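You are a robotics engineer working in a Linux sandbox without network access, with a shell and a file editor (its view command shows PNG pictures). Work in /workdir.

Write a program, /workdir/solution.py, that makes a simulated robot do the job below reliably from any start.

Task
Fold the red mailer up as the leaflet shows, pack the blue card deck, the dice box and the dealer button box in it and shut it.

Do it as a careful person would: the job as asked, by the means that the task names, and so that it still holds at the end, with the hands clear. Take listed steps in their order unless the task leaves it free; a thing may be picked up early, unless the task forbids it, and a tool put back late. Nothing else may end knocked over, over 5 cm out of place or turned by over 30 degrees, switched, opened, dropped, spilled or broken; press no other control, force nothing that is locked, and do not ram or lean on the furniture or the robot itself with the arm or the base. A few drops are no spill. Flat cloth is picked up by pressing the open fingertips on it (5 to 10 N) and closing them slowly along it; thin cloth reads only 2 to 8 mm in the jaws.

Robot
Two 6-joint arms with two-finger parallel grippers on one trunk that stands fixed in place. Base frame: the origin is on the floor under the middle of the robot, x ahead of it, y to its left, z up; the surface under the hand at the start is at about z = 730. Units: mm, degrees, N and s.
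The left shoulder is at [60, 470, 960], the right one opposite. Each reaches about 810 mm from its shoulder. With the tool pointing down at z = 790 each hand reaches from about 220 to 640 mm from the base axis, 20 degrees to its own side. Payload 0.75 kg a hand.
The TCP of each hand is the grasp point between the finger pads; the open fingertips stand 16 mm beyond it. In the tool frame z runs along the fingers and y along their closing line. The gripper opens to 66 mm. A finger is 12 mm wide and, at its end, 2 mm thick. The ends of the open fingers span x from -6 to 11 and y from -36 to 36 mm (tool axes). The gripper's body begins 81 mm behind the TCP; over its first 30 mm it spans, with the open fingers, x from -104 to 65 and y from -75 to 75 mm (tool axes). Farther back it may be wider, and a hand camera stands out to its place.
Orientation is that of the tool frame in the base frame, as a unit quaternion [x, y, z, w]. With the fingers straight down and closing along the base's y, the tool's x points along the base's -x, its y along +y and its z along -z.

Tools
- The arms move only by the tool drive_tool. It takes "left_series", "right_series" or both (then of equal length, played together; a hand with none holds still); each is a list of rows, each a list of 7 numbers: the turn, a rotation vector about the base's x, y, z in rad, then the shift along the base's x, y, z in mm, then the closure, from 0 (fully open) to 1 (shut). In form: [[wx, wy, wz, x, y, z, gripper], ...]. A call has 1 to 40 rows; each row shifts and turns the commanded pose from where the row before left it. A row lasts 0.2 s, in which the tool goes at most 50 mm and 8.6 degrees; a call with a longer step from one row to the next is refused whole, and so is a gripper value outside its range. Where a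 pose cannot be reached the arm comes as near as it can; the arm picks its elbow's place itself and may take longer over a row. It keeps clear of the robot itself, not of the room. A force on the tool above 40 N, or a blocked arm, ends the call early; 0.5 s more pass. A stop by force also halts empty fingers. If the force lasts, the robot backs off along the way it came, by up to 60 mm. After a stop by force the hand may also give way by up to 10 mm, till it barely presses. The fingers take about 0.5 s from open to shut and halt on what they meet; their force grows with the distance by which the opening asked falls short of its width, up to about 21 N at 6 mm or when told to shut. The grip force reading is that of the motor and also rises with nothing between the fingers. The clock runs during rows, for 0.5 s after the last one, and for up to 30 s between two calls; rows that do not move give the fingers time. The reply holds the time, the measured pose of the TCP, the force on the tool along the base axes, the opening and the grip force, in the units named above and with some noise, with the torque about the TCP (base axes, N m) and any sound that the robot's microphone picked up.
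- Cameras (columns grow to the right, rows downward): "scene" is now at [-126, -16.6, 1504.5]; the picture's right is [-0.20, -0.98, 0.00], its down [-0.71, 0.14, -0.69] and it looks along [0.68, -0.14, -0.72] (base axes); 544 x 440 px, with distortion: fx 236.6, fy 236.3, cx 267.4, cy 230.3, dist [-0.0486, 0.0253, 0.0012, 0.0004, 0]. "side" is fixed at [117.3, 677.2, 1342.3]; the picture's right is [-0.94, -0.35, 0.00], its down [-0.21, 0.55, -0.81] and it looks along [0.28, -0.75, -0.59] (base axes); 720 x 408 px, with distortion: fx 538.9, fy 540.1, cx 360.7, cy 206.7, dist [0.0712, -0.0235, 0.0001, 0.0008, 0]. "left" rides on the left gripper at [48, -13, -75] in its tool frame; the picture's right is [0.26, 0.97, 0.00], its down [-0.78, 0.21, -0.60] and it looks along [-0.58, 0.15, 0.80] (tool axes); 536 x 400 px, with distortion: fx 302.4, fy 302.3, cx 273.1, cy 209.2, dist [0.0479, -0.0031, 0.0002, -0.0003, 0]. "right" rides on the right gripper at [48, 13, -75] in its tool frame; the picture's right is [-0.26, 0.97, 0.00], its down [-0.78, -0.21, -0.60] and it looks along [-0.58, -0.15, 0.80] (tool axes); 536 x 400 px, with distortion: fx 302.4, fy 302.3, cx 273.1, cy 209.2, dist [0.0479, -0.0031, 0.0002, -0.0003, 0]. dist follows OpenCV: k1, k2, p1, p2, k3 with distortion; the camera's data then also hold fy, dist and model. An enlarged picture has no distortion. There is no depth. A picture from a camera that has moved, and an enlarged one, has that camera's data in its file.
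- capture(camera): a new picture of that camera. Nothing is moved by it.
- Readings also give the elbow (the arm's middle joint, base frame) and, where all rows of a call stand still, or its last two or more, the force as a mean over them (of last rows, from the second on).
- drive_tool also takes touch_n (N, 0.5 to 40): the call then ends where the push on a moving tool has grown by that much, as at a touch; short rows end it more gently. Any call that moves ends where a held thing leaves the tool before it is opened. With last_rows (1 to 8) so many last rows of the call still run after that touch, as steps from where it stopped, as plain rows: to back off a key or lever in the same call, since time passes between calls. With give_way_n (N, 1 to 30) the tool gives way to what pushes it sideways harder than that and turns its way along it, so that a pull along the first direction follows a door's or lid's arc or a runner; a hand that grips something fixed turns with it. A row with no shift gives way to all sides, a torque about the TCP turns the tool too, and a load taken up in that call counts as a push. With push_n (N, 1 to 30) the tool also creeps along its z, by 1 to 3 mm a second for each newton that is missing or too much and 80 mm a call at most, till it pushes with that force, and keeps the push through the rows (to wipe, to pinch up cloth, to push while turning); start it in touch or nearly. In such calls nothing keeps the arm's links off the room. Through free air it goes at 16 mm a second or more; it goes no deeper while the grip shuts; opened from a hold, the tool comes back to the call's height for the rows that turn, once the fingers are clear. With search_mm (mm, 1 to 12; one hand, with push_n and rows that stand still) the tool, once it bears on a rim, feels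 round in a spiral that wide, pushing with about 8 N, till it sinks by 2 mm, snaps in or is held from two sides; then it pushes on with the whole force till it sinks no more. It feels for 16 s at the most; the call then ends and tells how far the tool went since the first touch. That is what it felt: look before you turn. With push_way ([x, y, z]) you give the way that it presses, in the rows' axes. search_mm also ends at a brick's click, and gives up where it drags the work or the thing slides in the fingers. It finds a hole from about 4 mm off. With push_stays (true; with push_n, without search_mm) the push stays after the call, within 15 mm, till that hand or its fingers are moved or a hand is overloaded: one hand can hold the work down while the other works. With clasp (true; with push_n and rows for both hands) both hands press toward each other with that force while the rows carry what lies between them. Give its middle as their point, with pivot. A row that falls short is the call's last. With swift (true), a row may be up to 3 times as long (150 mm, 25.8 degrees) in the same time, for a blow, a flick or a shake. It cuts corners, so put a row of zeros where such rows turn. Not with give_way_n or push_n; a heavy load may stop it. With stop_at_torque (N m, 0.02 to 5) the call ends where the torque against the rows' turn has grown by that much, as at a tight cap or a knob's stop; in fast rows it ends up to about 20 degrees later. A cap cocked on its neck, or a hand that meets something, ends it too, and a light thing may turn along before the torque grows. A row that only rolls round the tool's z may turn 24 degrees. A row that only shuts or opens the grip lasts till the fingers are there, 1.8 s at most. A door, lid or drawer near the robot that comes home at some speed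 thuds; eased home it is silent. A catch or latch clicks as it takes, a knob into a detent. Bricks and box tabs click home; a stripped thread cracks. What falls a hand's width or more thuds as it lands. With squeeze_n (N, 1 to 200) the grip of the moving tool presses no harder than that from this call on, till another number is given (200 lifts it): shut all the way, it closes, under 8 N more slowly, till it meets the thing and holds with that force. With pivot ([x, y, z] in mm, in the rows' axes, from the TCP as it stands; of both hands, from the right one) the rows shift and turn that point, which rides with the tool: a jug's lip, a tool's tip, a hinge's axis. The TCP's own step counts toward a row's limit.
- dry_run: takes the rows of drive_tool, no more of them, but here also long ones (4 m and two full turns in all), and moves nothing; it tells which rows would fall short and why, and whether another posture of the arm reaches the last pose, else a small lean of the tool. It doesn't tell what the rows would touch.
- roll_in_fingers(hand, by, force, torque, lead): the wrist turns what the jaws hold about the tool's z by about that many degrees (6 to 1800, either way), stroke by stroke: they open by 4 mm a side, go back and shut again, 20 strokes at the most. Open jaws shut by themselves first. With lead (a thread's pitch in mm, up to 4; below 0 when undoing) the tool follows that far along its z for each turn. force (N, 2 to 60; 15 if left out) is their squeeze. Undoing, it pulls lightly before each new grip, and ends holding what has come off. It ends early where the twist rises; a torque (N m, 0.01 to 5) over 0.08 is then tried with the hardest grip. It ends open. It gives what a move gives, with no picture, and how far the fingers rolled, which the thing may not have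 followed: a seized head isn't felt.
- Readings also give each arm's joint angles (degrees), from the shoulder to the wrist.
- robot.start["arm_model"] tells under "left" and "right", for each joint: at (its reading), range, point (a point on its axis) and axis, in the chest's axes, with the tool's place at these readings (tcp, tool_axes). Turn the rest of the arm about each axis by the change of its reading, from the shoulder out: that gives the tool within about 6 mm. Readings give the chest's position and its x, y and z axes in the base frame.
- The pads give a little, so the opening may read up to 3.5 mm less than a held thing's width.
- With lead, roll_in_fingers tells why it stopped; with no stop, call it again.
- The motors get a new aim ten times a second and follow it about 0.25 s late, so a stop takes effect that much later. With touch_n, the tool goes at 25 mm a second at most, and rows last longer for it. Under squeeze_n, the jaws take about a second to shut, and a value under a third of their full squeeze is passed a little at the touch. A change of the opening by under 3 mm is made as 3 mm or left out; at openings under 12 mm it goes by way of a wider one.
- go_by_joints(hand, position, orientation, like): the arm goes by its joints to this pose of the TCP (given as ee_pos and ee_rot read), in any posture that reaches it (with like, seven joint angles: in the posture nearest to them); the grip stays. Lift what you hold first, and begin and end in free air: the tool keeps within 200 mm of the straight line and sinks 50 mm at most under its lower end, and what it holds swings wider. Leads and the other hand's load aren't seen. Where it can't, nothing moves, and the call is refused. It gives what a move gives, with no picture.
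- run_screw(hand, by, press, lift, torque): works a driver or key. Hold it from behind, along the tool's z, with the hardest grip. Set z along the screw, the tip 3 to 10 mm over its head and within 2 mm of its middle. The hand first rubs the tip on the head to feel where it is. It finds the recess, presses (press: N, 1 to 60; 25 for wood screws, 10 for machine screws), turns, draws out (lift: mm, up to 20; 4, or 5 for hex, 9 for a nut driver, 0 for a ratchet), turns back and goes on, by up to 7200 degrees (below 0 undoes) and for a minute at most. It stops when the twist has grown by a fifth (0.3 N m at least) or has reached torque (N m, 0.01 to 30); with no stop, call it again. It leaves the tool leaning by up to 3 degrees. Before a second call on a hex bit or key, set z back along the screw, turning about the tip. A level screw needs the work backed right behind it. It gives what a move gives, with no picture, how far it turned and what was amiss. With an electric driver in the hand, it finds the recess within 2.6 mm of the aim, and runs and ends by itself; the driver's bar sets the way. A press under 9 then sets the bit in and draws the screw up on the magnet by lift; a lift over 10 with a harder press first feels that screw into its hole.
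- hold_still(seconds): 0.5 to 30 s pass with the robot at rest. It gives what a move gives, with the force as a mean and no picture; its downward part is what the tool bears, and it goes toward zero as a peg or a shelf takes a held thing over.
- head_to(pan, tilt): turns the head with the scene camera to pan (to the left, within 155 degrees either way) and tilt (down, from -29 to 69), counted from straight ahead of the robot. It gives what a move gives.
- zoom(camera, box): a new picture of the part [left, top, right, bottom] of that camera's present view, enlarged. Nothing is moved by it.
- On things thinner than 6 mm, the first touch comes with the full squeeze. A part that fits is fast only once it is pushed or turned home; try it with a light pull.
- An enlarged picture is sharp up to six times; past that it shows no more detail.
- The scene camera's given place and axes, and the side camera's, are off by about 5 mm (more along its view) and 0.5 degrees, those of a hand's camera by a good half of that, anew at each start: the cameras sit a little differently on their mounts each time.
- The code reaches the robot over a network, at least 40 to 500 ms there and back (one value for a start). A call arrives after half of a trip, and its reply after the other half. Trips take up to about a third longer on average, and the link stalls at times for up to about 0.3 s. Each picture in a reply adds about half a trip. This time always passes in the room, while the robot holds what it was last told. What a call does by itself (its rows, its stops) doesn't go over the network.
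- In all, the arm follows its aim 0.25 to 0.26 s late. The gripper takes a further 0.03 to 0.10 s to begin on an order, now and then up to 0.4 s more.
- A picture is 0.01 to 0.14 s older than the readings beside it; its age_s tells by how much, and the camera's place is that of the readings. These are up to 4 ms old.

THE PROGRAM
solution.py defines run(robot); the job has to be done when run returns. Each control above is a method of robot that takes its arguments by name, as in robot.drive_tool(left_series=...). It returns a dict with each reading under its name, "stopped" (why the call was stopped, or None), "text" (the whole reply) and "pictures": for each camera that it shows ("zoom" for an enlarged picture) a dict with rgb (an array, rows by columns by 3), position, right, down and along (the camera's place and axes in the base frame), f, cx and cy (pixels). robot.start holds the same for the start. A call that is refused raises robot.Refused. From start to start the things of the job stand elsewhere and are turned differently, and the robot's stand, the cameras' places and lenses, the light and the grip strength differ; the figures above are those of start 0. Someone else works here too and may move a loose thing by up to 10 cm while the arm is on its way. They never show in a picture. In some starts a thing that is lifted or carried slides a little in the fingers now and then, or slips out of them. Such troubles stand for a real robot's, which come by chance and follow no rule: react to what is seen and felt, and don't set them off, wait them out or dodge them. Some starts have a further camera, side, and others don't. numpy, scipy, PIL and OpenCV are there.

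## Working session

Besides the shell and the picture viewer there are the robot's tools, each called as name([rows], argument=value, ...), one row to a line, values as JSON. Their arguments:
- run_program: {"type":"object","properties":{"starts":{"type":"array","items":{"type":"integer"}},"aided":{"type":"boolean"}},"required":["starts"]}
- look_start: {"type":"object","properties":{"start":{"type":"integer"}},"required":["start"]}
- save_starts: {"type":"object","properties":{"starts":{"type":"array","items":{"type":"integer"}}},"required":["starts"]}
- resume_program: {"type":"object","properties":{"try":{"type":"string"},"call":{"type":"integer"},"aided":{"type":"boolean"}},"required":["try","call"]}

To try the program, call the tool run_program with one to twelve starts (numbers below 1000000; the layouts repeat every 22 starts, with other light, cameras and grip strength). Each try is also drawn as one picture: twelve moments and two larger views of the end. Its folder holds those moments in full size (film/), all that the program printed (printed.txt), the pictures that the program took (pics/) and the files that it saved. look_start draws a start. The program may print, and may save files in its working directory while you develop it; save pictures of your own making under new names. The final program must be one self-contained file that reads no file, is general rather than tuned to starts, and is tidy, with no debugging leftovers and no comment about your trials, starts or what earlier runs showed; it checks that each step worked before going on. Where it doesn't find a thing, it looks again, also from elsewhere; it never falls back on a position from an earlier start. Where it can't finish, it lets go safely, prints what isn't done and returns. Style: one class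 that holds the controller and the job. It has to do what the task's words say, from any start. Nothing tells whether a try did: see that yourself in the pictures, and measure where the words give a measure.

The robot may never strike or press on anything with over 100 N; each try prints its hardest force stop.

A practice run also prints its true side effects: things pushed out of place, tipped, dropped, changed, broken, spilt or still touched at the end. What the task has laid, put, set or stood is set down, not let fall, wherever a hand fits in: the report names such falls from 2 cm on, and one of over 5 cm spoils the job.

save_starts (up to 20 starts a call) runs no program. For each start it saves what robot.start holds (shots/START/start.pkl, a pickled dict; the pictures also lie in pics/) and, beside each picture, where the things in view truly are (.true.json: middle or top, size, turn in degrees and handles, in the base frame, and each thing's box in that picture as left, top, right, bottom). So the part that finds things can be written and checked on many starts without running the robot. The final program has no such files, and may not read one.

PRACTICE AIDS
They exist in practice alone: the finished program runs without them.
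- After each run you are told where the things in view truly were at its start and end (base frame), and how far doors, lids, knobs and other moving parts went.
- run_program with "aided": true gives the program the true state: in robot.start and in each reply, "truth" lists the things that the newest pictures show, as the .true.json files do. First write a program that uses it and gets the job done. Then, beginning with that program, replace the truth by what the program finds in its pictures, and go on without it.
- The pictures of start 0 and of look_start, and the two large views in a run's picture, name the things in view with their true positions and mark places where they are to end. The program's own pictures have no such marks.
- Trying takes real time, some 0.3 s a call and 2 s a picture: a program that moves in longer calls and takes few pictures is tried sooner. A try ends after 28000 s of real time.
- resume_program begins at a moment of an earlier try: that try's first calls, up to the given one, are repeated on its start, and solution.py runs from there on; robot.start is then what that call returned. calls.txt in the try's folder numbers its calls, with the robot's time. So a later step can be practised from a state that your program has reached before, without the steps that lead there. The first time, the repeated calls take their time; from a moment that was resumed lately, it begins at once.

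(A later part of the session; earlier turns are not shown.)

```bash
cd /workdir && cat src/c_see.py src/dev_tail.py mk.py
```

```text
    # ---- Seeing

    def robot_pieces(self):
        """Convex clouds of points that hold both arms and the plate that they stand on."""
        pieces = [np.array(PLATE_EDGE)]
        for h in SIDE:
            p, R = self.pose(h)
            pieces += [part @ R.T + p for part in hand_parts(h, self.width(h))]
            shoulder, _, elbow, wrist = chain(h, self.joints(h))[2][:4]
            for a, b in ((shoulder, elbow), (elbow, wrist)):
                pieces.append(np.vstack([block((-38, 38), (-38, 38), (-38, 38)) + c for c in np.linspace(a, b, 4)]))
        return pieces

    def view(self, camera, picture):
        """A picture without distortion, with its camera's true place, its map of red card and its clear pixels."""
        rgb, f, centre = picture['rgb'].astype('f4'), picture['f'], np.array([picture['cx'], picture['cy']])
        clear = np.ones(rgb.shape[:2], 'f4')
        if 'dist' in picture:
            lens, ideal = (np.array([[f, 0, centre[0]], [0, fy, centre[1]], [0, 0, 1]]) for fy in (picture['fy'], f))
            dist = np.asarray(picture['dist'])
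            rgb, clear = (cv2.undistort(image, lens, dist, None, ideal) for image in (rgb, clear))
        given = picture['position'], np.array([picture[k] for k in ('right', 'down', 'along')])
        q = self.joints(camera) if camera in SIDE else None
        view = dict(camera=camera, rgb=rgb, f=f, centre=centre, given=given, joints=q,
                    spread=np.repeat([1.5, 0.006] if camera in SIDE else [0.05, 0.0001], 3))
        view['place'], view['axes'] = true_camera(view, self.errors[camera])
        for piece in self.robot_pieces():
            ahead = piece[(piece - view['place']) @ view['axes'][2] > 12]
            if len(ahead) > 2:
                cv2.fillConvexPoly(clear, cv2.convexHull(np.round(project(view, ahead)).astype('i4')), 0)
        view['clear'] = cv2.erode(clear, np.ones((7, 7), 'u1'))
        if camera == 'scene' and self.leaflet:
            view['clear'] *= redraw(self.leaflet['card'], self.leaflet, view, clear.shape[::-1]) < 0.2
        redness = (rgb[..., 0] - rgb[..., 1]) / (rgb[..., 0] + rgb[..., 1] + 8)
        shown = redness[view['clear'] > 0.5]
        red, plain = np.median(np.r_[shown[shown > 0.34], 0.5]), np.median(np.r_[shown[shown < 0.12], 0.0])
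        view['card'] = np.clip((redness - plain) / (red - plain) * 1.4 - 0.2, 0, 1).astype('f4')
        return view

    def capture(self, camera):
        return self.view(camera, self.robot.capture(camera=camera)['pictures'][camera])

    def enlarge(self, points, margin=30):
        """The head camera's enlarged view of the given points."""
        whole, seen = self.scene['size'], project(self.scene, points)
        part = max((np.ptp(seen, axis=0) + margin * self.scene['f'] / 450) / whole)
        half = whole / 2 * min(part, 1)
        middle = np.clip((seen.min(0) + seen.max(0)) / 2, half, whole - half)
        box = [float(x) for x in (*middle - half, *middle + half)]
        return self.view('scene', self.robot.zoom(camera='scene', box=box)['pictures']['zoom'])

    def mailer_view(self, margin=30):
        turns, shifts = placed_panels(self.state)
        corners = np.vstack([np.array(p[3]) @ R[:, :2].T + s for p, R, s in zip(PANELS.values(), turns, shifts)])
        corners = np.vstack([corners, *(self.point((0, 0, 0)) + [0, 200 * s, 0] for s in SIDE.values())])
        return self.enlarge(np.maximum(corners, [220, -2000, 0]), margin)

    def table_view(self):
        return self.enlarge(block((220, 620), (-430, 430), (TABLE, TABLE)))

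    def angle(self, crease):
        return self.state[3 + CREASES.index(crease)]

    def angles(self, changes=()):
        return {**dict(zip(CREASES, self.state[3:])), **dict(changes)}

    def spot(self, panel, point, changes=()):
        """Where a point of the flat blank lies in the mailer's axes, with these creases changed."""
        R, p = fold(self.angles(changes))[panel]
        return R @ point + p

    def expect(self, angles, slack=8):
        """Notes the angles at which creases should now stand, and how surely, for the next look to start from."""
        for crease, angle in angles.items():
            self.state[3 + CREASES.index(crease)] = angle
            self.slack[CREASES.index(crease)] = slack

    def settle(self, views, state, ranges):
        """Fits the mailer near `state`, trying each crease in `ranges` at all of its angles there."""
        expected, spread = state, np.r_[15, 15, 6, self.slack]
        state = fit_mailer(views, state, np.r_[spread[:3], np.minimum(self.slack, 1.5)], [(4, 32), (2, 12)])[0]
        for _ in range(2):
            for crease, (low, high) in ranges.items():
                k = 3 + CREASES.index(crease)
                trials = np.tile(state, (int((high - low) / 5) + 2, 1))
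                trials[1:, k] = np.linspace(low, high, len(trials) - 1)
                state = min(trials, key=lambda trial: mismatch(views, trial) + 1.5 * abs(trial[k] - expected[k]))
            state, _, _, good, share = fit_mailer(views, state, spread, [(3, 18), (2, 10), (1, 6), (1, 4)])
        return state, share * (good > 50)

    def look(self, ranges=None, hands=()):
        """Brings the mailer's state up to date; where it isn't found as expected, it is searched for."""
        ranges = ranges or {}
        for attempt in range(3):
            views = [self.mailer_view(30 + 60 * attempt)] + [self.capture(h) for h in (SIDE if attempt else hands)]
            state, share = self.settle(views, self.state, ranges)
            if share < 0.68:
                headings = self.state[2] + np.arange(-48, 49, 6)
                other = self.settle(views, search_mailer(self.table_view(), self.state, headings), ranges)
                state, share = max((state, share), other, key=lambda fit: fit[1])
            if share > 0.55:
                self.state = state
                return
        raise RuntimeError('the mailer is not seen as it should be')

    def follow(self):
        """Brings only the mailer's place up to date, for when the hands hide too much to tell its creases."""
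        self.state[:3] = self.settle([self.mailer_view()], self.state, {})[0][:3]

    def hover(self, paths_of, tolerance=6):
        """Brings hands over the mailer and looks again; tells if it still lies where it did."""
        before = self.state[:3].copy()
        self.goto(paths_of, tolerance, speed=30, spin=8)
        self.look()
        return np.abs(self.state[:3] - before).max() < 8

    def find_blank(self):
        """Finds the flat blank anywhere on the table; gives the head camera's view of it."""
        for out, ahead in ((500, 230), (450, 400), (400, 300)):
            self.state = search_mailer(self.table_view(), self.state, range(-180, 180, 6))
            view = self.mailer_view(50)
            view['spread'] = CAMERA_SPREAD['scene']
            self.state, _, _, good, share = fit_mailer([view], self.state, np.r_[30, 30, 10, self.slack], FIRST_PASSES)
            if good > 100 and share > 0.6:
                return view
            self.retire(*SIDE, out=out, ahead=ahead)
        raise RuntimeError('the flat mailer is not found')

    def sighting(self, view):
        """Where a camera truly is by its view of the flat blank, and how firmly that is known; None if unclear."""
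        place, axes = true_camera(view, self.errors[view['camera']])
        view = dict(view, place=place, axes=axes, spread=np.repeat([20, 0.07], 3))
        for nudge in np.vstack([np.zeros(3), axes * 0.09, axes * -0.09]):
            start = shifted(view, np.r_[0, 0, 0, nudge])
            _, error, cover, good, share = fit_mailer([start], self.state, np.full(len(self.state), 1e-3), FIRST_PASSES)
            if good > 60 and share > 0.75:
                found = shifted(start, error[0])
                scatter = np.diag(np.repeat([0.5, 0.002], 3) ** 2) * (view['camera'] in SIDE)
                return view, found['place'], found['axes'], np.linalg.inv(np.linalg.cholesky(cover[-6:, -6:] + scatter))

    def solve_errors(self, views):
        """Sets the errors of arms and cameras, and the blank's pose, that best explain the views; tells if they do."""
        sightings = [s for s in map(self.sighting, views) if s]
        spread = np.r_[np.tile(np.r_[ARM_SPREAD, CAMERA_SPREAD['hand']], 2), CAMERA_SPREAD['scene'], 15, 15, 2]
        middle = np.array([*self.state[:2], 0])

        def split(x):
            left, right, scene, blank = np.split(x * spread, [21, 42, 48])
            return {'left': left, 'right': right, 'scene': scene}, blank

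        def misses(x):
            errors, blank = split(x)
            M, out = rot_z(np.radians(blank[2])), []
            for view, place, axes, firmness in sightings:
                p, A = true_camera(view, errors[view['camera']])
                shift = p - M @ (place - middle) - middle - [*blank[:2], 0]
                out.append(firmness @ np.r_[shift, turn_of(A.T @ axes @ M.T)])
            return np.array(out)

        x, weights = np.zeros(len(spread)), np.ones((len(sightings), 1))
        for _ in range(3):
            x = least_squares(lambda x: np.r_[x, (misses(x) * weights).ravel()], x, method='lm', ftol=1e-3).x
            weights = 1 / np.sqrt(1 + (misses(x) ** 2).mean(1, keepdims=True) / 3)
        self.errors, blank = split(x)
        self.state[:3] += blank
        sound = [s[0]['camera'] for s, weight in zip(sightings, weights) if weight > 0.6]
        return 'scene' in sound and min(map(sound.count, SIDE)) >= 5

    def note_leaflet(self):
        """Notes where the head camera sees the leaflet's red drawings, so as not to take them for card later."""
        view = self.enlarge(block((640, 680), (-280, 280), (TABLE + 20, TABLE + 240)), 0)
        blank = cv2.dilate(draw_mailer(view, self.state, 1)[0], np.ones((9, 9), 'u1'))
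        red = (view['card'] > 0.3) * (blank == 0) * view['clear']
        red[max(0, int(project(view, (605, 0, TABLE))[1])):] = 0
        self.leaflet = dict(view, rgb=None, card=cv2.dilate(red, np.ones((3, 3), 'u1')))

    def calibrate(self):
        """Each hand looks at the flat blank from several poses, which tells where hands and cameras truly are."""
        self.robot.head_to(pan=0, tilt=58)
        self.retire(*SIDE)
        whole = self.capture('scene')
        self.scene = {key: whole[key] for key in ('place', 'axes', 'f', 'centre')}
        self.scene['size'] = np.array(whole['clear'].shape[::-1], float)
        for _ in range(4):
            views = [self.find_blank()]
            across = np.clip(self.point((70, 0, 0))[1], -60, 60)
            for hand, s in SIDE.items():
                mirror = np.array([1, s, 1])
                for place, fingers, closing in SURVEY:
                    goal = place * mirror + [0, across, 0], frame(fingers * mirror, closing * mirror * s), 0, 0
                    self.move({hand: [goal]}, speed=35, spin=8, rest=2)
                    views.append(self.capture(hand))
                self.retire(hand)
            before = self.state.copy()
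            self.find_blank()
            if np.abs(self.state - before)[:3].max() < 2.5:
                self.solve_errors(views)
                sound = self.solve_errors(views)
                self.aim = {h: self.pose(h) for h in SIDE}
                if sound:
                    self.note_leaflet()
                    return True
        raise RuntimeError('the hands could not be calibrated on the flat mailer')

    def find_thing(self, name):
        """Searches the table for a thing; gives its x, y and bearing."""
        top = TABLE + THINGS[name][2]
        sides = (1, -1) if self.things.get(name, (0, 1 if name == 'blue card deck' else -1))[1] > 0 else (-1, 1)
        for out, ahead in ((500, 230), (180, 250), (330, 480), (400, 300)):
            for s in sides:
                view = self.enlarge(block((200, 660), (-30 * s, 640 * s), (top, top)), 0)
                place = match_thing(view, name, np.array([400, 300 * s, top]), 340)
                if place is not None:
                    self.things[name] = place
                    return place
            self.retire(*SIDE, out=out, ahead=ahead)
        raise RuntimeError(f'the {name} is not found')


# ======== development only
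import pickle, time, sys, traceback
np.set_printoptions(precision=1, suppress=True, linewidth=220)
SHORT = [''.join(w[0].upper() for w in c.split()) if ' ' in c else {'front':'F','back':'B','lid':'LID','tuck':'TK'}[c] for c in CREASES]
def truth_state(T):
    x = np.full(19, np.nan)
    for t in T or []:
        if t['name'] == 'red mailer': x[:3] = *t['centre'][:2], wrap(t['yaw'] + 90)
        elif 'now' in t and t['name'].startswith('red mailer'):
            n = t['name'][11:].replace('tuck flap', 'tuck').replace(' lid wing', ' wing').replace(' wall top', ' top').replace(' wall', '')
            x[3 + CREASES.index(n)] = t['now']
    return x
class Spy:
    def __init__(s, robot, job):
        s.r, s.job, s.start, s.Refused, s.calls, s.truth, s.pics = robot, job, robot.start, robot.Refused, 0, robot.start.get('truth'), 0
    def call(s, name, **k):
        s.calls += 1
        try: r = getattr(s.r, name)(**k)
        except s.Refused as e:
            s.job.say('  !! refused', name, str(e)[:200]); raise
        s.truth = r.get('truth', s.truth)
        if name == 'drive_tool':
            extra = [l for l in r['text'].split('\n') if l.strip() and not l.startswith(('clock', 'left_', 'right_', 'chest', 'head pan', 'stops so far')) and 'joints allow' not in l]
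            if extra: s.job.say('  !!', s.calls, sys._getframe(4).f_code.co_name, sys._getframe(4).f_lineno, str(extra)[:260])
        return r
    def drive_tool(s, **k): return s.call('drive_tool', **k)
    def capture(s, **k): return s.call('capture', **k)
    def zoom(s, **k): return s.call('zoom', **k)
    def head_to(s, **k): return s.call('head_to', **k)
    def hold_still(s, **k): return s.call('hold_still', **k)
class Dev(Packer):
    def __init__(s, robot):
        s.log, s.t0 = [], time.time()
        super().__init__(Spy(robot, s))
    def say(s, *a): print(*a, file=open('say.txt', 'a'))
    def snapshot(s, full=False): return pickle.dumps({k: v for k, v in s.__dict__.items() if k not in ('robot', 'now', 'log', 't0') and (full or k != 'leaflet')})
    def view(s, camera, picture):
        s.log.append(('view', s.robot.calls, camera, dict(picture, rgb=cv2.imencode('.png', picture['rgb'][..., ::-1])[1]), s.snapshot(), {k: v for k, v in s.now.items() if k not in ('pictures', 'truth', 'arm_model')}, s.robot.truth))
        return super().view(camera, picture)
    def move(s, paths, *a, **k):
        try: return super().move(paths, *a, **k)
        finally: s.note(paths)
    def note(s, paths):
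        x = truth_state(s.robot.truth)
        f = sys._getframe(2); f = [g for g in (f, f.f_back, f.f_back.f_back) if g.f_code.co_name not in ('goto', 'hover')][0]
        s.log.append(('move', s.robot.calls, f.f_code.co_name, f.f_lineno, s.now['clock'], x, s.state.copy(), {h: (s.tip(h), s.miss(h) @ rot_z(np.radians(s.state[2])), np.array(s.now[h + '_wrist_force']), s.width(h), np.degrees(s.joints(h)), h in paths) for h in SIDE}, {t['name']: (s.local(np.array(t['centre'])), t['yaw'], t['tilt']) for t in s.robot.truth or [] if t['name'] in THINGS}))
    def show(s, tag):
        x = truth_state(s.robot.truth); d = s.state - x
        s.say(f'{s.robot.calls:4d} t{s.now["clock"]:.0f} {tag}', s.state[:3], 'err', d[:3], ' '.join(f'{n}={a:.0f}' + (f'({e:+.0f})' if abs(e) > 2.5 else '') for n, a, e in zip(SHORT, s.state[3:], d[3:]) if abs(a) > 1 or abs(e) > 2.5))
    def settle(s, *a):
        r = super().settle(*a); s.shares = getattr(s, 'shares', []) + [round(float(r[1]), 2)]; return r
    def look(s, *a, **k):
        s.shares = []
        try: return super().look(*a, **k)
        finally: s.show(f'look {sys._getframe(1).f_code.co_name} {s.shares}')
    def sighting(s, v):
        r = super().sighting(v)
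        if not r: s.say('no sighting', v['camera'], s.robot.calls)
        return r
    def solve_errors(s, sightings):
        r = super().solve_errors(sightings)
        for c, e in s.errors.items(): s.say(c, *((np.degrees(e[:12]), e[12:18], np.degrees(e[18:])) if c in SIDE else (e[:3], np.degrees(e[3:]))))
        s.say('blank', r, s.state[:3], 'true', truth_state(s.robot.truth)[:3])
        return r
    def find_thing(s, name):
        r = super().find_thing(name); t = [t for t in s.robot.truth or [] if t['name'] == name]
        s.say(s.robot.calls, 'found', name, r, t and (t[0]['centre'], t[0]['yaw'], t[0]['tilt'])); return r
    def seen_in_box(s, name):
        r = super().seen_in_box(name); t = [t for t in s.robot.truth or [] if t['name'] == name]
        s.say(s.robot.calls, 'in box', name, r, t and (s.local(np.array(t[0]['centre'])), t[0]['yaw'], t[0]['tilt'])); return r
    def lay_in(s, name, hand, ahead):
        s.say(s.robot.calls, 'ahead', round(float(ahead), 1)); return super().lay_in(name, hand, ahead)
    def persist(s, step):
        k, s.first_attempt = getattr(s, 'first_attempt', 0), 0
        def later():
            s.attempt += k; return step()
        return super().persist(later)
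    def work(s):
        plan = s.plan(); first = 0
        if RESUME:
            first, s.robot.calls, blob = RESUME; s.__dict__.update(pickle.loads(blob))
        try:
            for k, (name, step) in list(enumerate(plan))[first:LAST]:
                s.log.append(('stage', s.robot.calls, k, s.snapshot(True), s.now['clock'])); s.say(f'== {k} {name} call {s.robot.calls} real {time.time() - s.t0:.0f}')
                s.persist(step)
            s.log.append(('stage', s.robot.calls, k + 1, s.snapshot(True), s.now['clock'])); s.say(f'== END call {s.robot.calls} real {time.time() - s.t0:.0f}')
        except Exception:
            s.say('FAILED', traceback.format_exc()[-500:]); print('FAILED', k, traceback.format_exc().split('\n')[-2])
        pickle.dump(s.log, open('log.pkl', 'wb'))
def run(robot):
    Dev(robot).work()
"""mk.py final | mk.py dev [LAST] | mk.py RUN STAGE [LAST] | mk.py RUN @CALL [LAST] (CALL+1 must be a picture)"""
import sys,pickle,glob
a=sys.argv[1:]; text=''.join(open(f).read() for f in sorted(glob.glob('src/?_*.py')))
if a[0]!='final':
    res=None
    if len(a)>1 and a[1][0]=='@':
        L=pickle.load(open(f'runs/{a[0]}/log.pkl','rb')); c=int(a[1][1:])
        st=[l for l in L if l[0]=='stage' and l[1]<=c][-1]; v=[l for l in L if l[0]=='view' and l[1]==c+1][0]
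        d=pickle.loads(st[3]); d.update(pickle.loads(v[4])); d['first_attempt']=1; res=(st[2],c,pickle.dumps(d)); print('call',c,'stage',st[2]); a=a[1:]
    elif a[0]!='dev':
        l=[l for l in pickle.load(open(f'runs/{a[0]}/log.pkl','rb')) if l[0]=='stage' and l[2]==int(a[1])][0]; res=(l[2],l[1],l[3]); print('call',l[1],'clock',l[4]); a=a[1:]
    text+=f'\nRESUME={res!r}\nLAST={int(a[1]) if len(a)>1 else None}\n'+open('src/dev_tail.py').read()
open('solution.py','w').write(text)
```

```bash
cd /workdir && cat src/f_walls.py
```

```text
    # ---- Rolling the side walls in

    def side_finger(self, hand, v, w, tilt, grip=0, outer=False, force=0, back=0):
        """The waypoint for the inner or the outer fingertip at this hand's side wall; the tool leans out by `tilt`."""
        s = SIDE[hand]
        roll = rot_x(-s * np.radians(tilt))
        return self.at((-11, s * v, w), roll @ lean(back, 0), roll[:, 1], grip, s if outer else -s, force)

    def side_angles(self, hand, outer, knee):
        """A side wall's three creases, with the bend `knee` shared between its top and its inner wall."""
        top = np.interp(knee, [0, 35, 70, 120, 150, 180], [0, 10, 35, 70, 95, 90])
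        return {hand + ' outer': outer, hand + ' top': top, hand + ' inner': knee - top}

    def on_flap(self, hand, outer, knee, out):
        """v and w of the point under the inner wall that lies `out` from its crease."""
        s = SIDE[hand]
        _, v, w = self.spot(hand + ' inner', (0, s * (173 + out), -2.5), self.side_angles(hand, outer, knee))
        return s * v, w

    def nudge_front(self):
        """Pushes the front wall upright, so that its ears lie low enough for the side wall to roll over them."""
        def finger(u, w):
            return self.at((u, -50, w), lean(8, 90), (0, 1, 0))

        self.move({'right': [finger(-125, 115), finger(-118, 45), finger(-90, 45)]})
        self.move({'right': [finger(-62, 45)]}, speed=6, rest=1)
        self.move({'right': [finger(-85, 55), finger(-85, 115)]})
        self.expect({'front': 85})

    def raise_side(self, hand):
        """Scoops a side flap up to the upright, which creases it to stand at about half of that."""
        s, panel = SIDE[hand], hand + ' inner'
        self.crease_flap(hand, panel, (0, s * 240), {hand + ' top': 17, panel: 31})
        _, edge, low = self.spot(panel, (0, s * 240, -CARD / 2)) * [1, s, 0.5]

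        def scoop(v, w, tilt):
            return self.side_finger(hand, v, w, tilt, outer=True)

        self.move({hand: [scoop(edge + 20, low + 75, 30), scoop(edge + 19, low + 32, 50)]})
        self.goto({hand: [scoop(edge + 14, low + 1, 52)]}, 2)
        self.move({hand: [scoop(edge - 20, low, 52)]}, speed=6)
        arc = ((5, 18), (20, 25), (40, 25), (60, 25), (80, 28), (90, 35), (70, 25), (45, 18))
        self.move({hand: [scoop(*self.on_flap(hand, *bend, 45), 58) for bend in arc]}, speed=14)
        self.move({hand: [scoop(225, 85, 60), scoop(260, 80, 62)]}, speed=20)
        self.expect(self.side_angles(hand, 45, 15))

    def hold_lid(self):
        """The left hand pinches lid and wing, stands the back wall just short of upright and presses the mailer down.

        Leaning back, the wall lifts its ear into the side wall's way; leaning in, it is in the way itself."""
        def lid(back, bend, v, grip, force=0):
            return self.on('lid', {'back': back, 'lid': bend}, (182, v, 0), (0, -1, 0), (0, 0, -1), grip, force=force)

        back, bend = self.angle('back'), self.angle('lid')
        self.goto({'left': [lid(back, bend, 230, 0), lid(back, bend, 175, 0)]}, 4, spin=8)
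        self.move({'left': [lid(back, bend, 72, 0)]}, speed=15)
        self.move({'left': [lid(back, bend, 72, 1)]}, rest=3)
        self.exits['left'] = [lid(91, -9, 72, 1)] + [lid(91, -9, 72, 0.3)] * 3 + [lid(91, -9, 200, 0.3)]
        aim = 91.5
        rise = np.linspace((back, bend), (aim, 84 - aim), 4)[1:]
        self.move({'left': [lid(*angles, 72, 1) for angles in rise]}, speed=8)
        for _ in range(3):
            self.move({'left': [lid(aim, 84 - aim, 72, 1, 18)]}, speed=8, rest=1)
            self.expect({'back': 89, 'lid': -6})
            self.look()
            if abs(self.angle('back') - 88.3) < 1.3:
                break
            aim += np.clip(88.3 - self.angle('back'), -3, 3)

    def hold_right_wall(self):
        """The right hand pinches the finished right wall and presses the mailer down."""
        wall = partial(self.wall_finger, 'right', tilt=0)
        if not self.hover({'right': [wall(80, 110, 0.55)]}):
            raise InterruptedError
        self.move({'right': [wall(80, 22, 0.55)]}, speed=12)
        self.exits['right'] = [wall(95, 22, 1)] + [wall(80, 22, 0.55)] * 3 + [wall(80, 100, 0.55)]
        self.move({'right': [wall(95, 22, 1)] * 4 + [wall(95, 21, 1, 16)]}, rest=1)

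    def bend_knee(self, hand):
        """The inner finger rolls the inner wall down into the box while the outer finger backs the outer wall.

        A second push, close to the crease, bends the wall's top as well."""
        def roll(knee, out, tilt, firm=False):
            v, w = self.on_flap(hand, 90, knee, out)
            grip = max(0, 1 - (100.5 - v) / np.cos(np.radians(tilt)) / OPENING)
            force = np.array([0, -2 * SIDE[hand], -130 / (out + 5) * np.sin(np.radians(knee))]) * firm
            return self.side_finger(hand, v, w, tilt, grip, force=force, back=np.interp(tilt, [10, 30, 54], [16, 5, 0]))

        def push(outer, knee, out, grip):
            return self.side_finger(hand, *self.on_flap(hand, outer, knee, out), 61, grip)

        self.exits[hand] = [self.side_finger(hand, 80, 130, 10, 0.3, back=10)]
        self.move({hand: [self.side_finger(hand, 250, w, 62, 0.35) for w in (115, 60)]}, speed=20)
        self.move({hand: [push(*key) for key in ((32, 12, 28, 0.35), (42, 15, 30, 0.35), (55, 20, 29, 0.2),
                                                 (72, 25, 27, 0), (90, 30, 25, 0))]}, speed=12)
        first = (45, 27, 54), (60, 29, 47), (75, 32, 38), (90, 35, 28), (105, 39, 21), (118, 42, 16)
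        self.move({hand: [roll(*key) for key in first]}, speed=4)
        self.move({hand: [roll(103, 40, 22), roll(92, 29, 29), roll(92, 18, 32)]}, speed=4, spin=3)
        second = (107, 19, 29), (121, 21, 22), (135, 24, 13), (150, 27, 3)
        self.move({hand: [roll(*key, firm=True) for key in second]}, speed=3, spin=3)
        if self.miss(hand)[2] > 15:
            raise InterruptedError

    def wall_finger(self, hand, v, w, grip, force=0, tilt=-2):
        return self.side_finger(hand, v, w, tilt, grip, force=force, back=16)

    def double_side(self, hand):
        """Pinches the rolled wall shut round its ears."""
        inner = partial(self.wall_finger, hand)
        self.move({hand: [inner(74, 44, 0.6, tilt=0), inner(62, 30, 0.4), inner(60, 10, 0.38)]}, speed=6, rest=1)
        self.exits[hand] = [inner(78, 24, 0.55)] * 3 + [inner(78, 95, 0.55)]
        for _ in range(3):
            self.move({hand: [inner(94, 11, 1)]}, rest=4)
            if self.width(hand) < 11:
                break
            self.move({hand: [inner(78, 10, 0.62)]}, rest=1)

    def latch_side(self, hand):
        """Strokes the doubled wall down till its tabs click into the floor, and presses it home."""
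        inner = partial(self.wall_finger, hand)
        self.exits[hand] = [inner(78, 24, 0.55)] * 3 + [inner(78, 95, 0.55)]
        for squeeze in (12, 15, 17):
            if self.clicks:
                break
            self.move({hand: [inner(85, 12, 0.7), inner(85, 36, 0.7)]}, speed=6, rest=1, squeeze_n=200)
            self.move({hand: [inner(94, 36, 1)]}, rest=5, squeeze_n=16)
            with suppress(InterruptedError):
                self.move({hand: [inner(94, w, 1, 1.7 * squeeze) for w in (33, 22)]}, speed=1.5, squeeze_n=squeeze)
        self.move({hand: [inner(94, 24, 1), inner(83, 24, 0.65)]}, rest=1, squeeze_n=200)
        self.move({hand: [inner(83, 88, 0.65, tilt=0)]}, speed=12)
        self.exits[hand] = [inner(92.5, 95, 1, tilt=0)]
        self.goto({hand: [inner(92.5, 88, 1, tilt=0)]}, 1.5)
        for force in (22, 26, 28):
            press = [inner(92.5, w, 1, f, tilt=0) for w, f in ((80, 0), (73, 0), (72, force))]
            self.move({hand: press}, speed=4, rest=2)
            if self.clicks > 1:
                break
        self.expect({hand + ' outer': 90, hand + ' top': 87, hand + ' inner': 93, 'front': 90,
                     hand + ' front ear': 90, hand + ' back ear': 90})

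    def roll_side(self, hand):
        """Rolls a side wall over its two ears and locks it in the floor."""
        self.look({hand + ' outer': (0, 95), hand + ' inner': (0, 110)})
        doubled = self.angle(hand + ' outer') > 80
        if doubled and (self.clicks > 1 or self.attempt > 4):
            self.expect({hand + ' outer': 90, hand + ' top': 90, hand + ' inner': 90, 'front': 89, 'back': 90,
                         hand + ' front ear': 90, hand + ' back ear': 90}, 0.05)
            self.clicks = 0
            return True
        if not self.is_at(SQUARE):
            self.carry_box(SQUARE)
            return False
        if hand == 'left':
            self.hold_right_wall()
        elif self.angle('right outer') < 25 or self.angle('front') < 83:
            self.pin_floor('left')
            self.nudge_front()
        if self.angle(hand + ' outer') < 25:
            self.raise_side(hand)
        if hand == 'right':
            if 'left' in self.exits:
                self.release('left')
            self.look({'back': (45, 95)})
            self.hold_lid()
        self.look({hand + ' outer': (0, 95)})
        if doubled:
            self.goto({hand: [self.wall_finger(hand, 85, w, 0.7) for w in (130, 90)]})
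            self.latch_side(hand)
        elif self.angle(hand + ' outer') >= 25:
            self.clicks = 0
            self.bend_knee(hand)
            self.double_side(hand)
            self.latch_side(hand)
        self.release(hand)
        self.release(OTHER[hand])
        return False

    # ---- Packing

    def seen_in_box(self, name):
        """How far a thing lies from its berth: along u, along v and in degrees; None if it isn't seen in the box."""
        top = BERTHS[name][2] + THINGS[name][2]
        place = match_thing(self.mailer_view(), name, self.point((0, 0, top)), 65)
        if place is not None:
            u, v, _ = self.local(np.r_[place[:2], 0])
            if abs(u) < 50 and abs(v) < 80:
                return np.r_[np.subtract((u, v), BERTHS[name][:2]), wrap(place[2] - self.state[2], symmetry(name))]

    def berth_pose(self, u, v, w, grip=1, force=0):
        return self.at((u, v, w), lean(self.slant, 0), (0, 1, 0), grip, force=force)

    def lay_in(self, name, hand, ahead):
        """From over its berth, sets down a held thing that is gripped `ahead` of its middle."""
        (u, v, rest), wide = np.add(BERTHS[name], (ahead, 0, 0)), closure_round(name, 10)
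        self.exits[hand] = [self.berth_pose(u, v, rest + 4, grip) for grip in (1, wide, wide, wide)]
        self.exits[hand] += [self.berth_pose(*place, wide) for place in
                             ((u - 2, v, rest + 35), (-6, v, 105), (-20, SIDE[hand] * 200, 130))]
        self.carry(name, hand, [self.berth_pose(u, v, rest + 25)], 1.5, 10)
        self.move({hand: [self.berth_pose(u, v, rest + 4), self.berth_pose(u, v, rest + 3, 1, 3)]}, speed=5, rest=1)

    def bring_in(self, name):
        """Picks a thing up, lifts it over the side wall, looks how it sits in the fingers and sets it down."""
        hand = 'left' if self.find_thing(name)[1] > 0 else 'right'
        s, v = SIDE[hand], BERTHS[name][1]
        if self.pick(name, hand):
            beside = partial(self.berth_pose, -8, s * 195)
            self.exits[hand] = [beside(*step) for step in ((95, 1), (4, 1), *[(4, 0)] * 3, (60, 0))]
            p, R = self.aim[hand]
            self.carry(name, hand, [(p + 12 * UP, R, 1, 0), self.berth_pose(40, s * 250, 32), beside(32)])
            self.look()
            self.carry(name, hand, [self.berth_pose(-10, s * 190, 95)])
            self.carry(name, hand, [self.berth_pose(-4, v, 95)], 2)
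            tip = self.point(self.tip(hand))
            seen = match_thing(self.capture(hand), name, tip + UP * (THINGS[name][2] - 4), 20)
            ahead = 0 if seen is None else np.clip(self.tip(hand)[0] - self.local(np.r_[seen[:2], 0])[0], -8, 10)
            self.carry(name, hand, [self.berth_pose(ahead - 4, v, 95)], 3)
            self.lay_in(name, hand, ahead)
        self.release(hand)

    def shift_in_box(self, name, off):
        """Takes up a thing that lies off its berth and sets it down anew."""
        hand, (u, v, rest) = 'left' if BERTHS[name][1] > 0 else 'right', np.add(BERTHS[name], (*off[:2], 0))
        place, wide = np.r_[self.point((0, v, 0))[:2], self.state[2] + off[2]], closure_round(name, 12)
        self.goto({hand: [self.berth_pose(-20, SIDE[hand] * 200, 130, wide), self.berth_pose(-6, v, 105, wide)]})
        self.exits[hand] = [self.berth_pose(-6, v, 105, wide)]
        if self.grasp(name, hand, place, rest, wide):
            self.lay_in(name, hand, np.clip(-u, -8, 10))
        else:
            self.exits[hand].append(self.berth_pose(-6, v, 105, wide))
        self.release(hand)

    def pack(self, name):
        """Sets a thing down in the mailer, clear of where the wings and the tuck flap go."""
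        self.look()
        self.slant, off = 21, self.seen_in_box(name)
        if off is not None:
            reach = np.abs(rot_z(np.radians(off[2]))[:2, :2]) @ THINGS[name][:2] / 2
            if reach[0] - off[0] < 51 and abs(off[1]) < 12 or self.attempt > 5:
                return True
        if not self.is_at(SQUARE):
            self.carry_box(SQUARE)
        elif off is None:
            self.bring_in(name)
        else:
            self.shift_in_box(name, off)
        return False

    # ---- Shutting the lid

    def hold_front(self, hand):
        """Pinches the front wall and presses the mailer down."""
        s = SIDE[hand]

        def wall(w, grip, force=0, u=-59, v=0):
            return self.at((u, v, w), lean(22, -90 * s), (-s, 0, 0), grip, force=force)

        if not self.hover({hand: [wall(115, 0.55, u=-70, v=200 * s), wall(105, 0.55)]}):
            raise InterruptedError
        self.move({hand: [wall(42, 0.55)]}, speed=12)
        self.exits[hand] = [wall(42, 1)] + [wall(42, 0.55)] * 3 + [wall(100, 0.55), wall(115, 0.55, u=-70, v=200 * s)]
        self.move({hand: [wall(42, 1)] * 4 + [wall(41, 1, 20)]}, rest=1)

    def fold_tuck(self):
        """The right hand pinches the tuck flap from the side and rolls it far over."""
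        start, bend = self.angle('tuck'), self.angle('lid')

        def tuck(angle, v, grip):
            return self.on('tuck', {'lid': bend, 'tuck': angle}, (281.5, -v, 0), (0, 1, 0), (0, 0, -1), grip)

        self.goto({'right': [tuck(start, 200, 0.2), tuck(start, 110, 0.2)]}, 4, spin=8)
        self.move({'right': [tuck(start, 61, 0.2)]}, speed=15)
        self.move({'right': [tuck(start, 61, 1)]}, rest=3)
        self.exits['right'] = [tuck(66, 61, 0.5)] * 3 + [tuck(66, 200, 0.5)]
        roll = *np.linspace(start, 120, 7), *[120] * 12, 100, 80, 66
        self.move({'right': [tuck(angle, 61, 1) for angle in roll]}, speed=8)
        self.release('right')
        self.expect({'tuck': 64})

    def fold_wing(self, hand):
        """Pushes a wing round with one finger and pinches it flat on the lid."""
        s, bend = SIDE[hand], self.angle('lid')

        def finger(v, off, grip=0, along=55, front=True, give=0):
            point = 127 + along, s * v, off
            return self.on('lid', {'lid': bend + give}, point, (0, -s, 0), (0, 0, -s), grip, -s * front)

        path = []
        for angle in (0, 20, 40, 60, 80, 100, 120, 140, 155):
            v, off, _ = rot_z(np.radians(angle)) @ (np.interp(angle, [0, 90, 155], [43, 38, 30]), -2.5, 0)
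            path.append(finger(87 + v, off, along=np.interp(angle, [0, 40, 100], [41, 43, 55]),
                               give=np.interp(angle, [0, 20, 40, 70, 100, 150], [0, 12, 16, 11, 3, -6])))
        self.goto({hand: [finger(210, -22, along=50), finger(130, -20, along=41)]}, 4, spin=8)
        self.move({hand: path}, speed=8)
        self.exits[hand] = [finger(63, 2, front=False)] * 4 + [finger(200, 2, front=False)]
        self.move({hand: [finger(63, 2, 1)]}, rest=4)
        self.release(hand)
        self.expect({hand + ' wing': 93})

    def fold_flaps(self):
        """Folds the tuck flap and both wings of the lid in."""
        self.look({'lid': (-30, 20), 'tuck': (0, 90), 'left wing': (0, 110), 'right wing': (0, 110)})
        tuck, right, left = self.angle('tuck') < 48, self.angle('right wing') < 80, self.angle('left wing') < 80
        if not (tuck or right or left):
            return True
        if not self.is_at(SQUARE):
            self.carry_box(SQUARE)
        elif tuck or right:
            self.hold_front('left')
            if tuck:
                self.fold_tuck()
                self.look({'lid': (-30, 20)})
            if right:
                self.fold_wing('right')
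            self.release('left')
        else:
            self.hold_front('right')
            self.fold_wing('left')
            self.release('right')
        return False

    def look_at_lid(self):
        """Looks at the lid from the side as well, since from the head a half open lid looks shut."""
        beside = self.at((55, -250, 205), (0.34, 0.93, -0.25), (0.76, -0.37, -0.54), 0)
        self.move({'right': [beside]}, speed=30, spin=8, rest=2)
        self.look({'lid': (-30, 95), 'tuck': (30, 100)}, ['right'])
        self.retire('right')

    def lid_grip(self, angle, grip=None, v=61, load=False, brace=0):
        """The waypoint for the right hand round lid and wing; with `load` it bears the crease and keeps the box down.

        At first it holds them loosely, since a wing that is pressed flat for long stays bent too far."""
        grip = (1 if self.attempt else 0.8) if grip is None else grip
        force = (-brace, 0, -load * 3.8 / np.sin(np.radians(max(angle, 20))))
        point = 201, -v, 2 if grip == 1 else 5
        return self.on('lid', {'lid': angle}, point, (-0.36, 1, 0), (0, 0, -1), grip, force=force)

    def back_left_wall(self):
        """The left hand stands against the left wall, so that a push from the right does not slide the mailer."""
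        def wall(v, w):
            return self.at((5, v, w), lean(40, -90), (-1, 0, 0), 0)

        self.goto({'left': [wall(170, 110), wall(112, 52)]})
        self.move({'left': [wall(103, 52)]}, speed=5)

    def lower_lid(self):
        """The right hand rolls the lid to where the tuck flap can still swing over the front wall."""
        start = self.angle('lid')
        wide = 0 if start < 35 else 0.35
        if start < 5:
            self.hold_front('left')
        else:
            self.back_left_wall()
        self.goto({'right': [self.lid_grip(start, wide, v) for v in (240, 130)]}, spin=8)
        self.move({'right': [self.lid_grip(start, wide)]}, speed=8)
        self.exits['right'] = [self.lid_grip(start, wide)] * 3 + [self.lid_grip(start, wide, 200)]
        self.move({'right': [self.lid_grip(start)] * 3})
        self.release('left')
        self.exits['right'] = [self.lid_grip(48, 0.6)] * 3 + [self.lid_grip(48, 0.6, 200)]
        roll = [self.lid_grip(angle, 1, load=True) for angle in (*np.linspace(start, 48, 9), 48)]
        self.move({'right': [self.lid_grip(start, 1), *roll, self.lid_grip(48, load=True)]}, spin=8, rest=1)
        self.expect({'right wing': 160, 'lid': 47}, 3)
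        self.follow()

    def tuck_in(self):
        """The left hand bends the tuck flap in and keeps it there till it has passed behind the front wall.

        It pushes in line with the right hand's hold, or the mailer would turn."""
        def tuck(lid, angle, out=46, off=0, force=0):
            R, p = fold(self.angles({'lid': lid, 'tuck': angle}))['tuck']
            return self.at(R @ (241.5 + out, -59, -2.5 - off) + p, lean(44, -30), (0, 1, 0), force=R[:, 2] * force)

        start, keys = self.angle('tuck'), ((52, 121, 45), (60, 120, 43), (66, 118, 41))
        self.goto({'left': [self.at((-135, 30, 145), lean(35, 0), (0, 1, 0)), tuck(48, start, off=22)]}, 2.5)
        self.move({'right': [self.lid_grip(48, load=True, brace=brace) for brace in [0] * 7 + [1, 1, 1, 2, 2]],
                   'left': [tuck(48, angle, force=angle / 24) for angle in np.linspace(start, 121, 6)]},
                  speed=6, rest=1)
        self.move({'right': [self.lid_grip(angle, load=True, brace=3) for angle, *_ in keys],
                   'left': [tuck(*key, force=5) for key in keys]}, speed=3, rest=1)
        self.exits['right'] = [self.lid_grip(66, 0.72)] * 2 + [self.lid_grip(66, 0.72, 170)]
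        self.move({'right': [self.lid_grip(66, load=True)], 'left': [tuck(66, 112, 30, 25), tuck(66, 112, -30, 30)]},
                  speed=10)
        self.expect({'lid': 66, 'tuck': 105})
        self.follow()
        self.expect({'right wing': 97})

    def press_lid(self):
        """The left hand takes the lid over, with its tuck flap behind the front wall, and presses it home."""
        def top(angle, off=0, force=0):
            return self.at(self.spot('lid', (217, 0, -2.5 - off), {'lid': angle}), lean(8, -60), (0, 1, 0), force=force)

        start = min(self.angle('lid'), 87)
        self.move({'left': [top(start, 25)]}, speed=15)
        self.move({'left': [top(start, 0, 2)]}, speed=5)
        if 'right' in self.exits:
            self.release('right')
        self.exits['left'] = [top(90), top(90, 60)]
        keys = ((74, 4), (81, 5), (87, 5), (90, 8), (90, 15))
        self.move({'left': [top(angle, 0, force) for angle, force in keys if angle > start]}, speed=4, rest=2)
        self.release('left')
        self.expect({'lid': 85, 'tuck': 85})

    def shut_lid(self):
        """Rolls the lid down and tucks its flap in; after a new look, presses it home once more."""
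        self.look_at_lid()
        if self.angle('lid') > 56:
            self.press_lid()
            self.look_at_lid()
            return self.angle('lid') > 86
        if self.is_at(SQUARE) or self.angle('lid') > 5:
            self.lower_lid()
            self.tuck_in()
            self.press_lid()
        else:
            self.carry_box(SQUARE)
        return False
```

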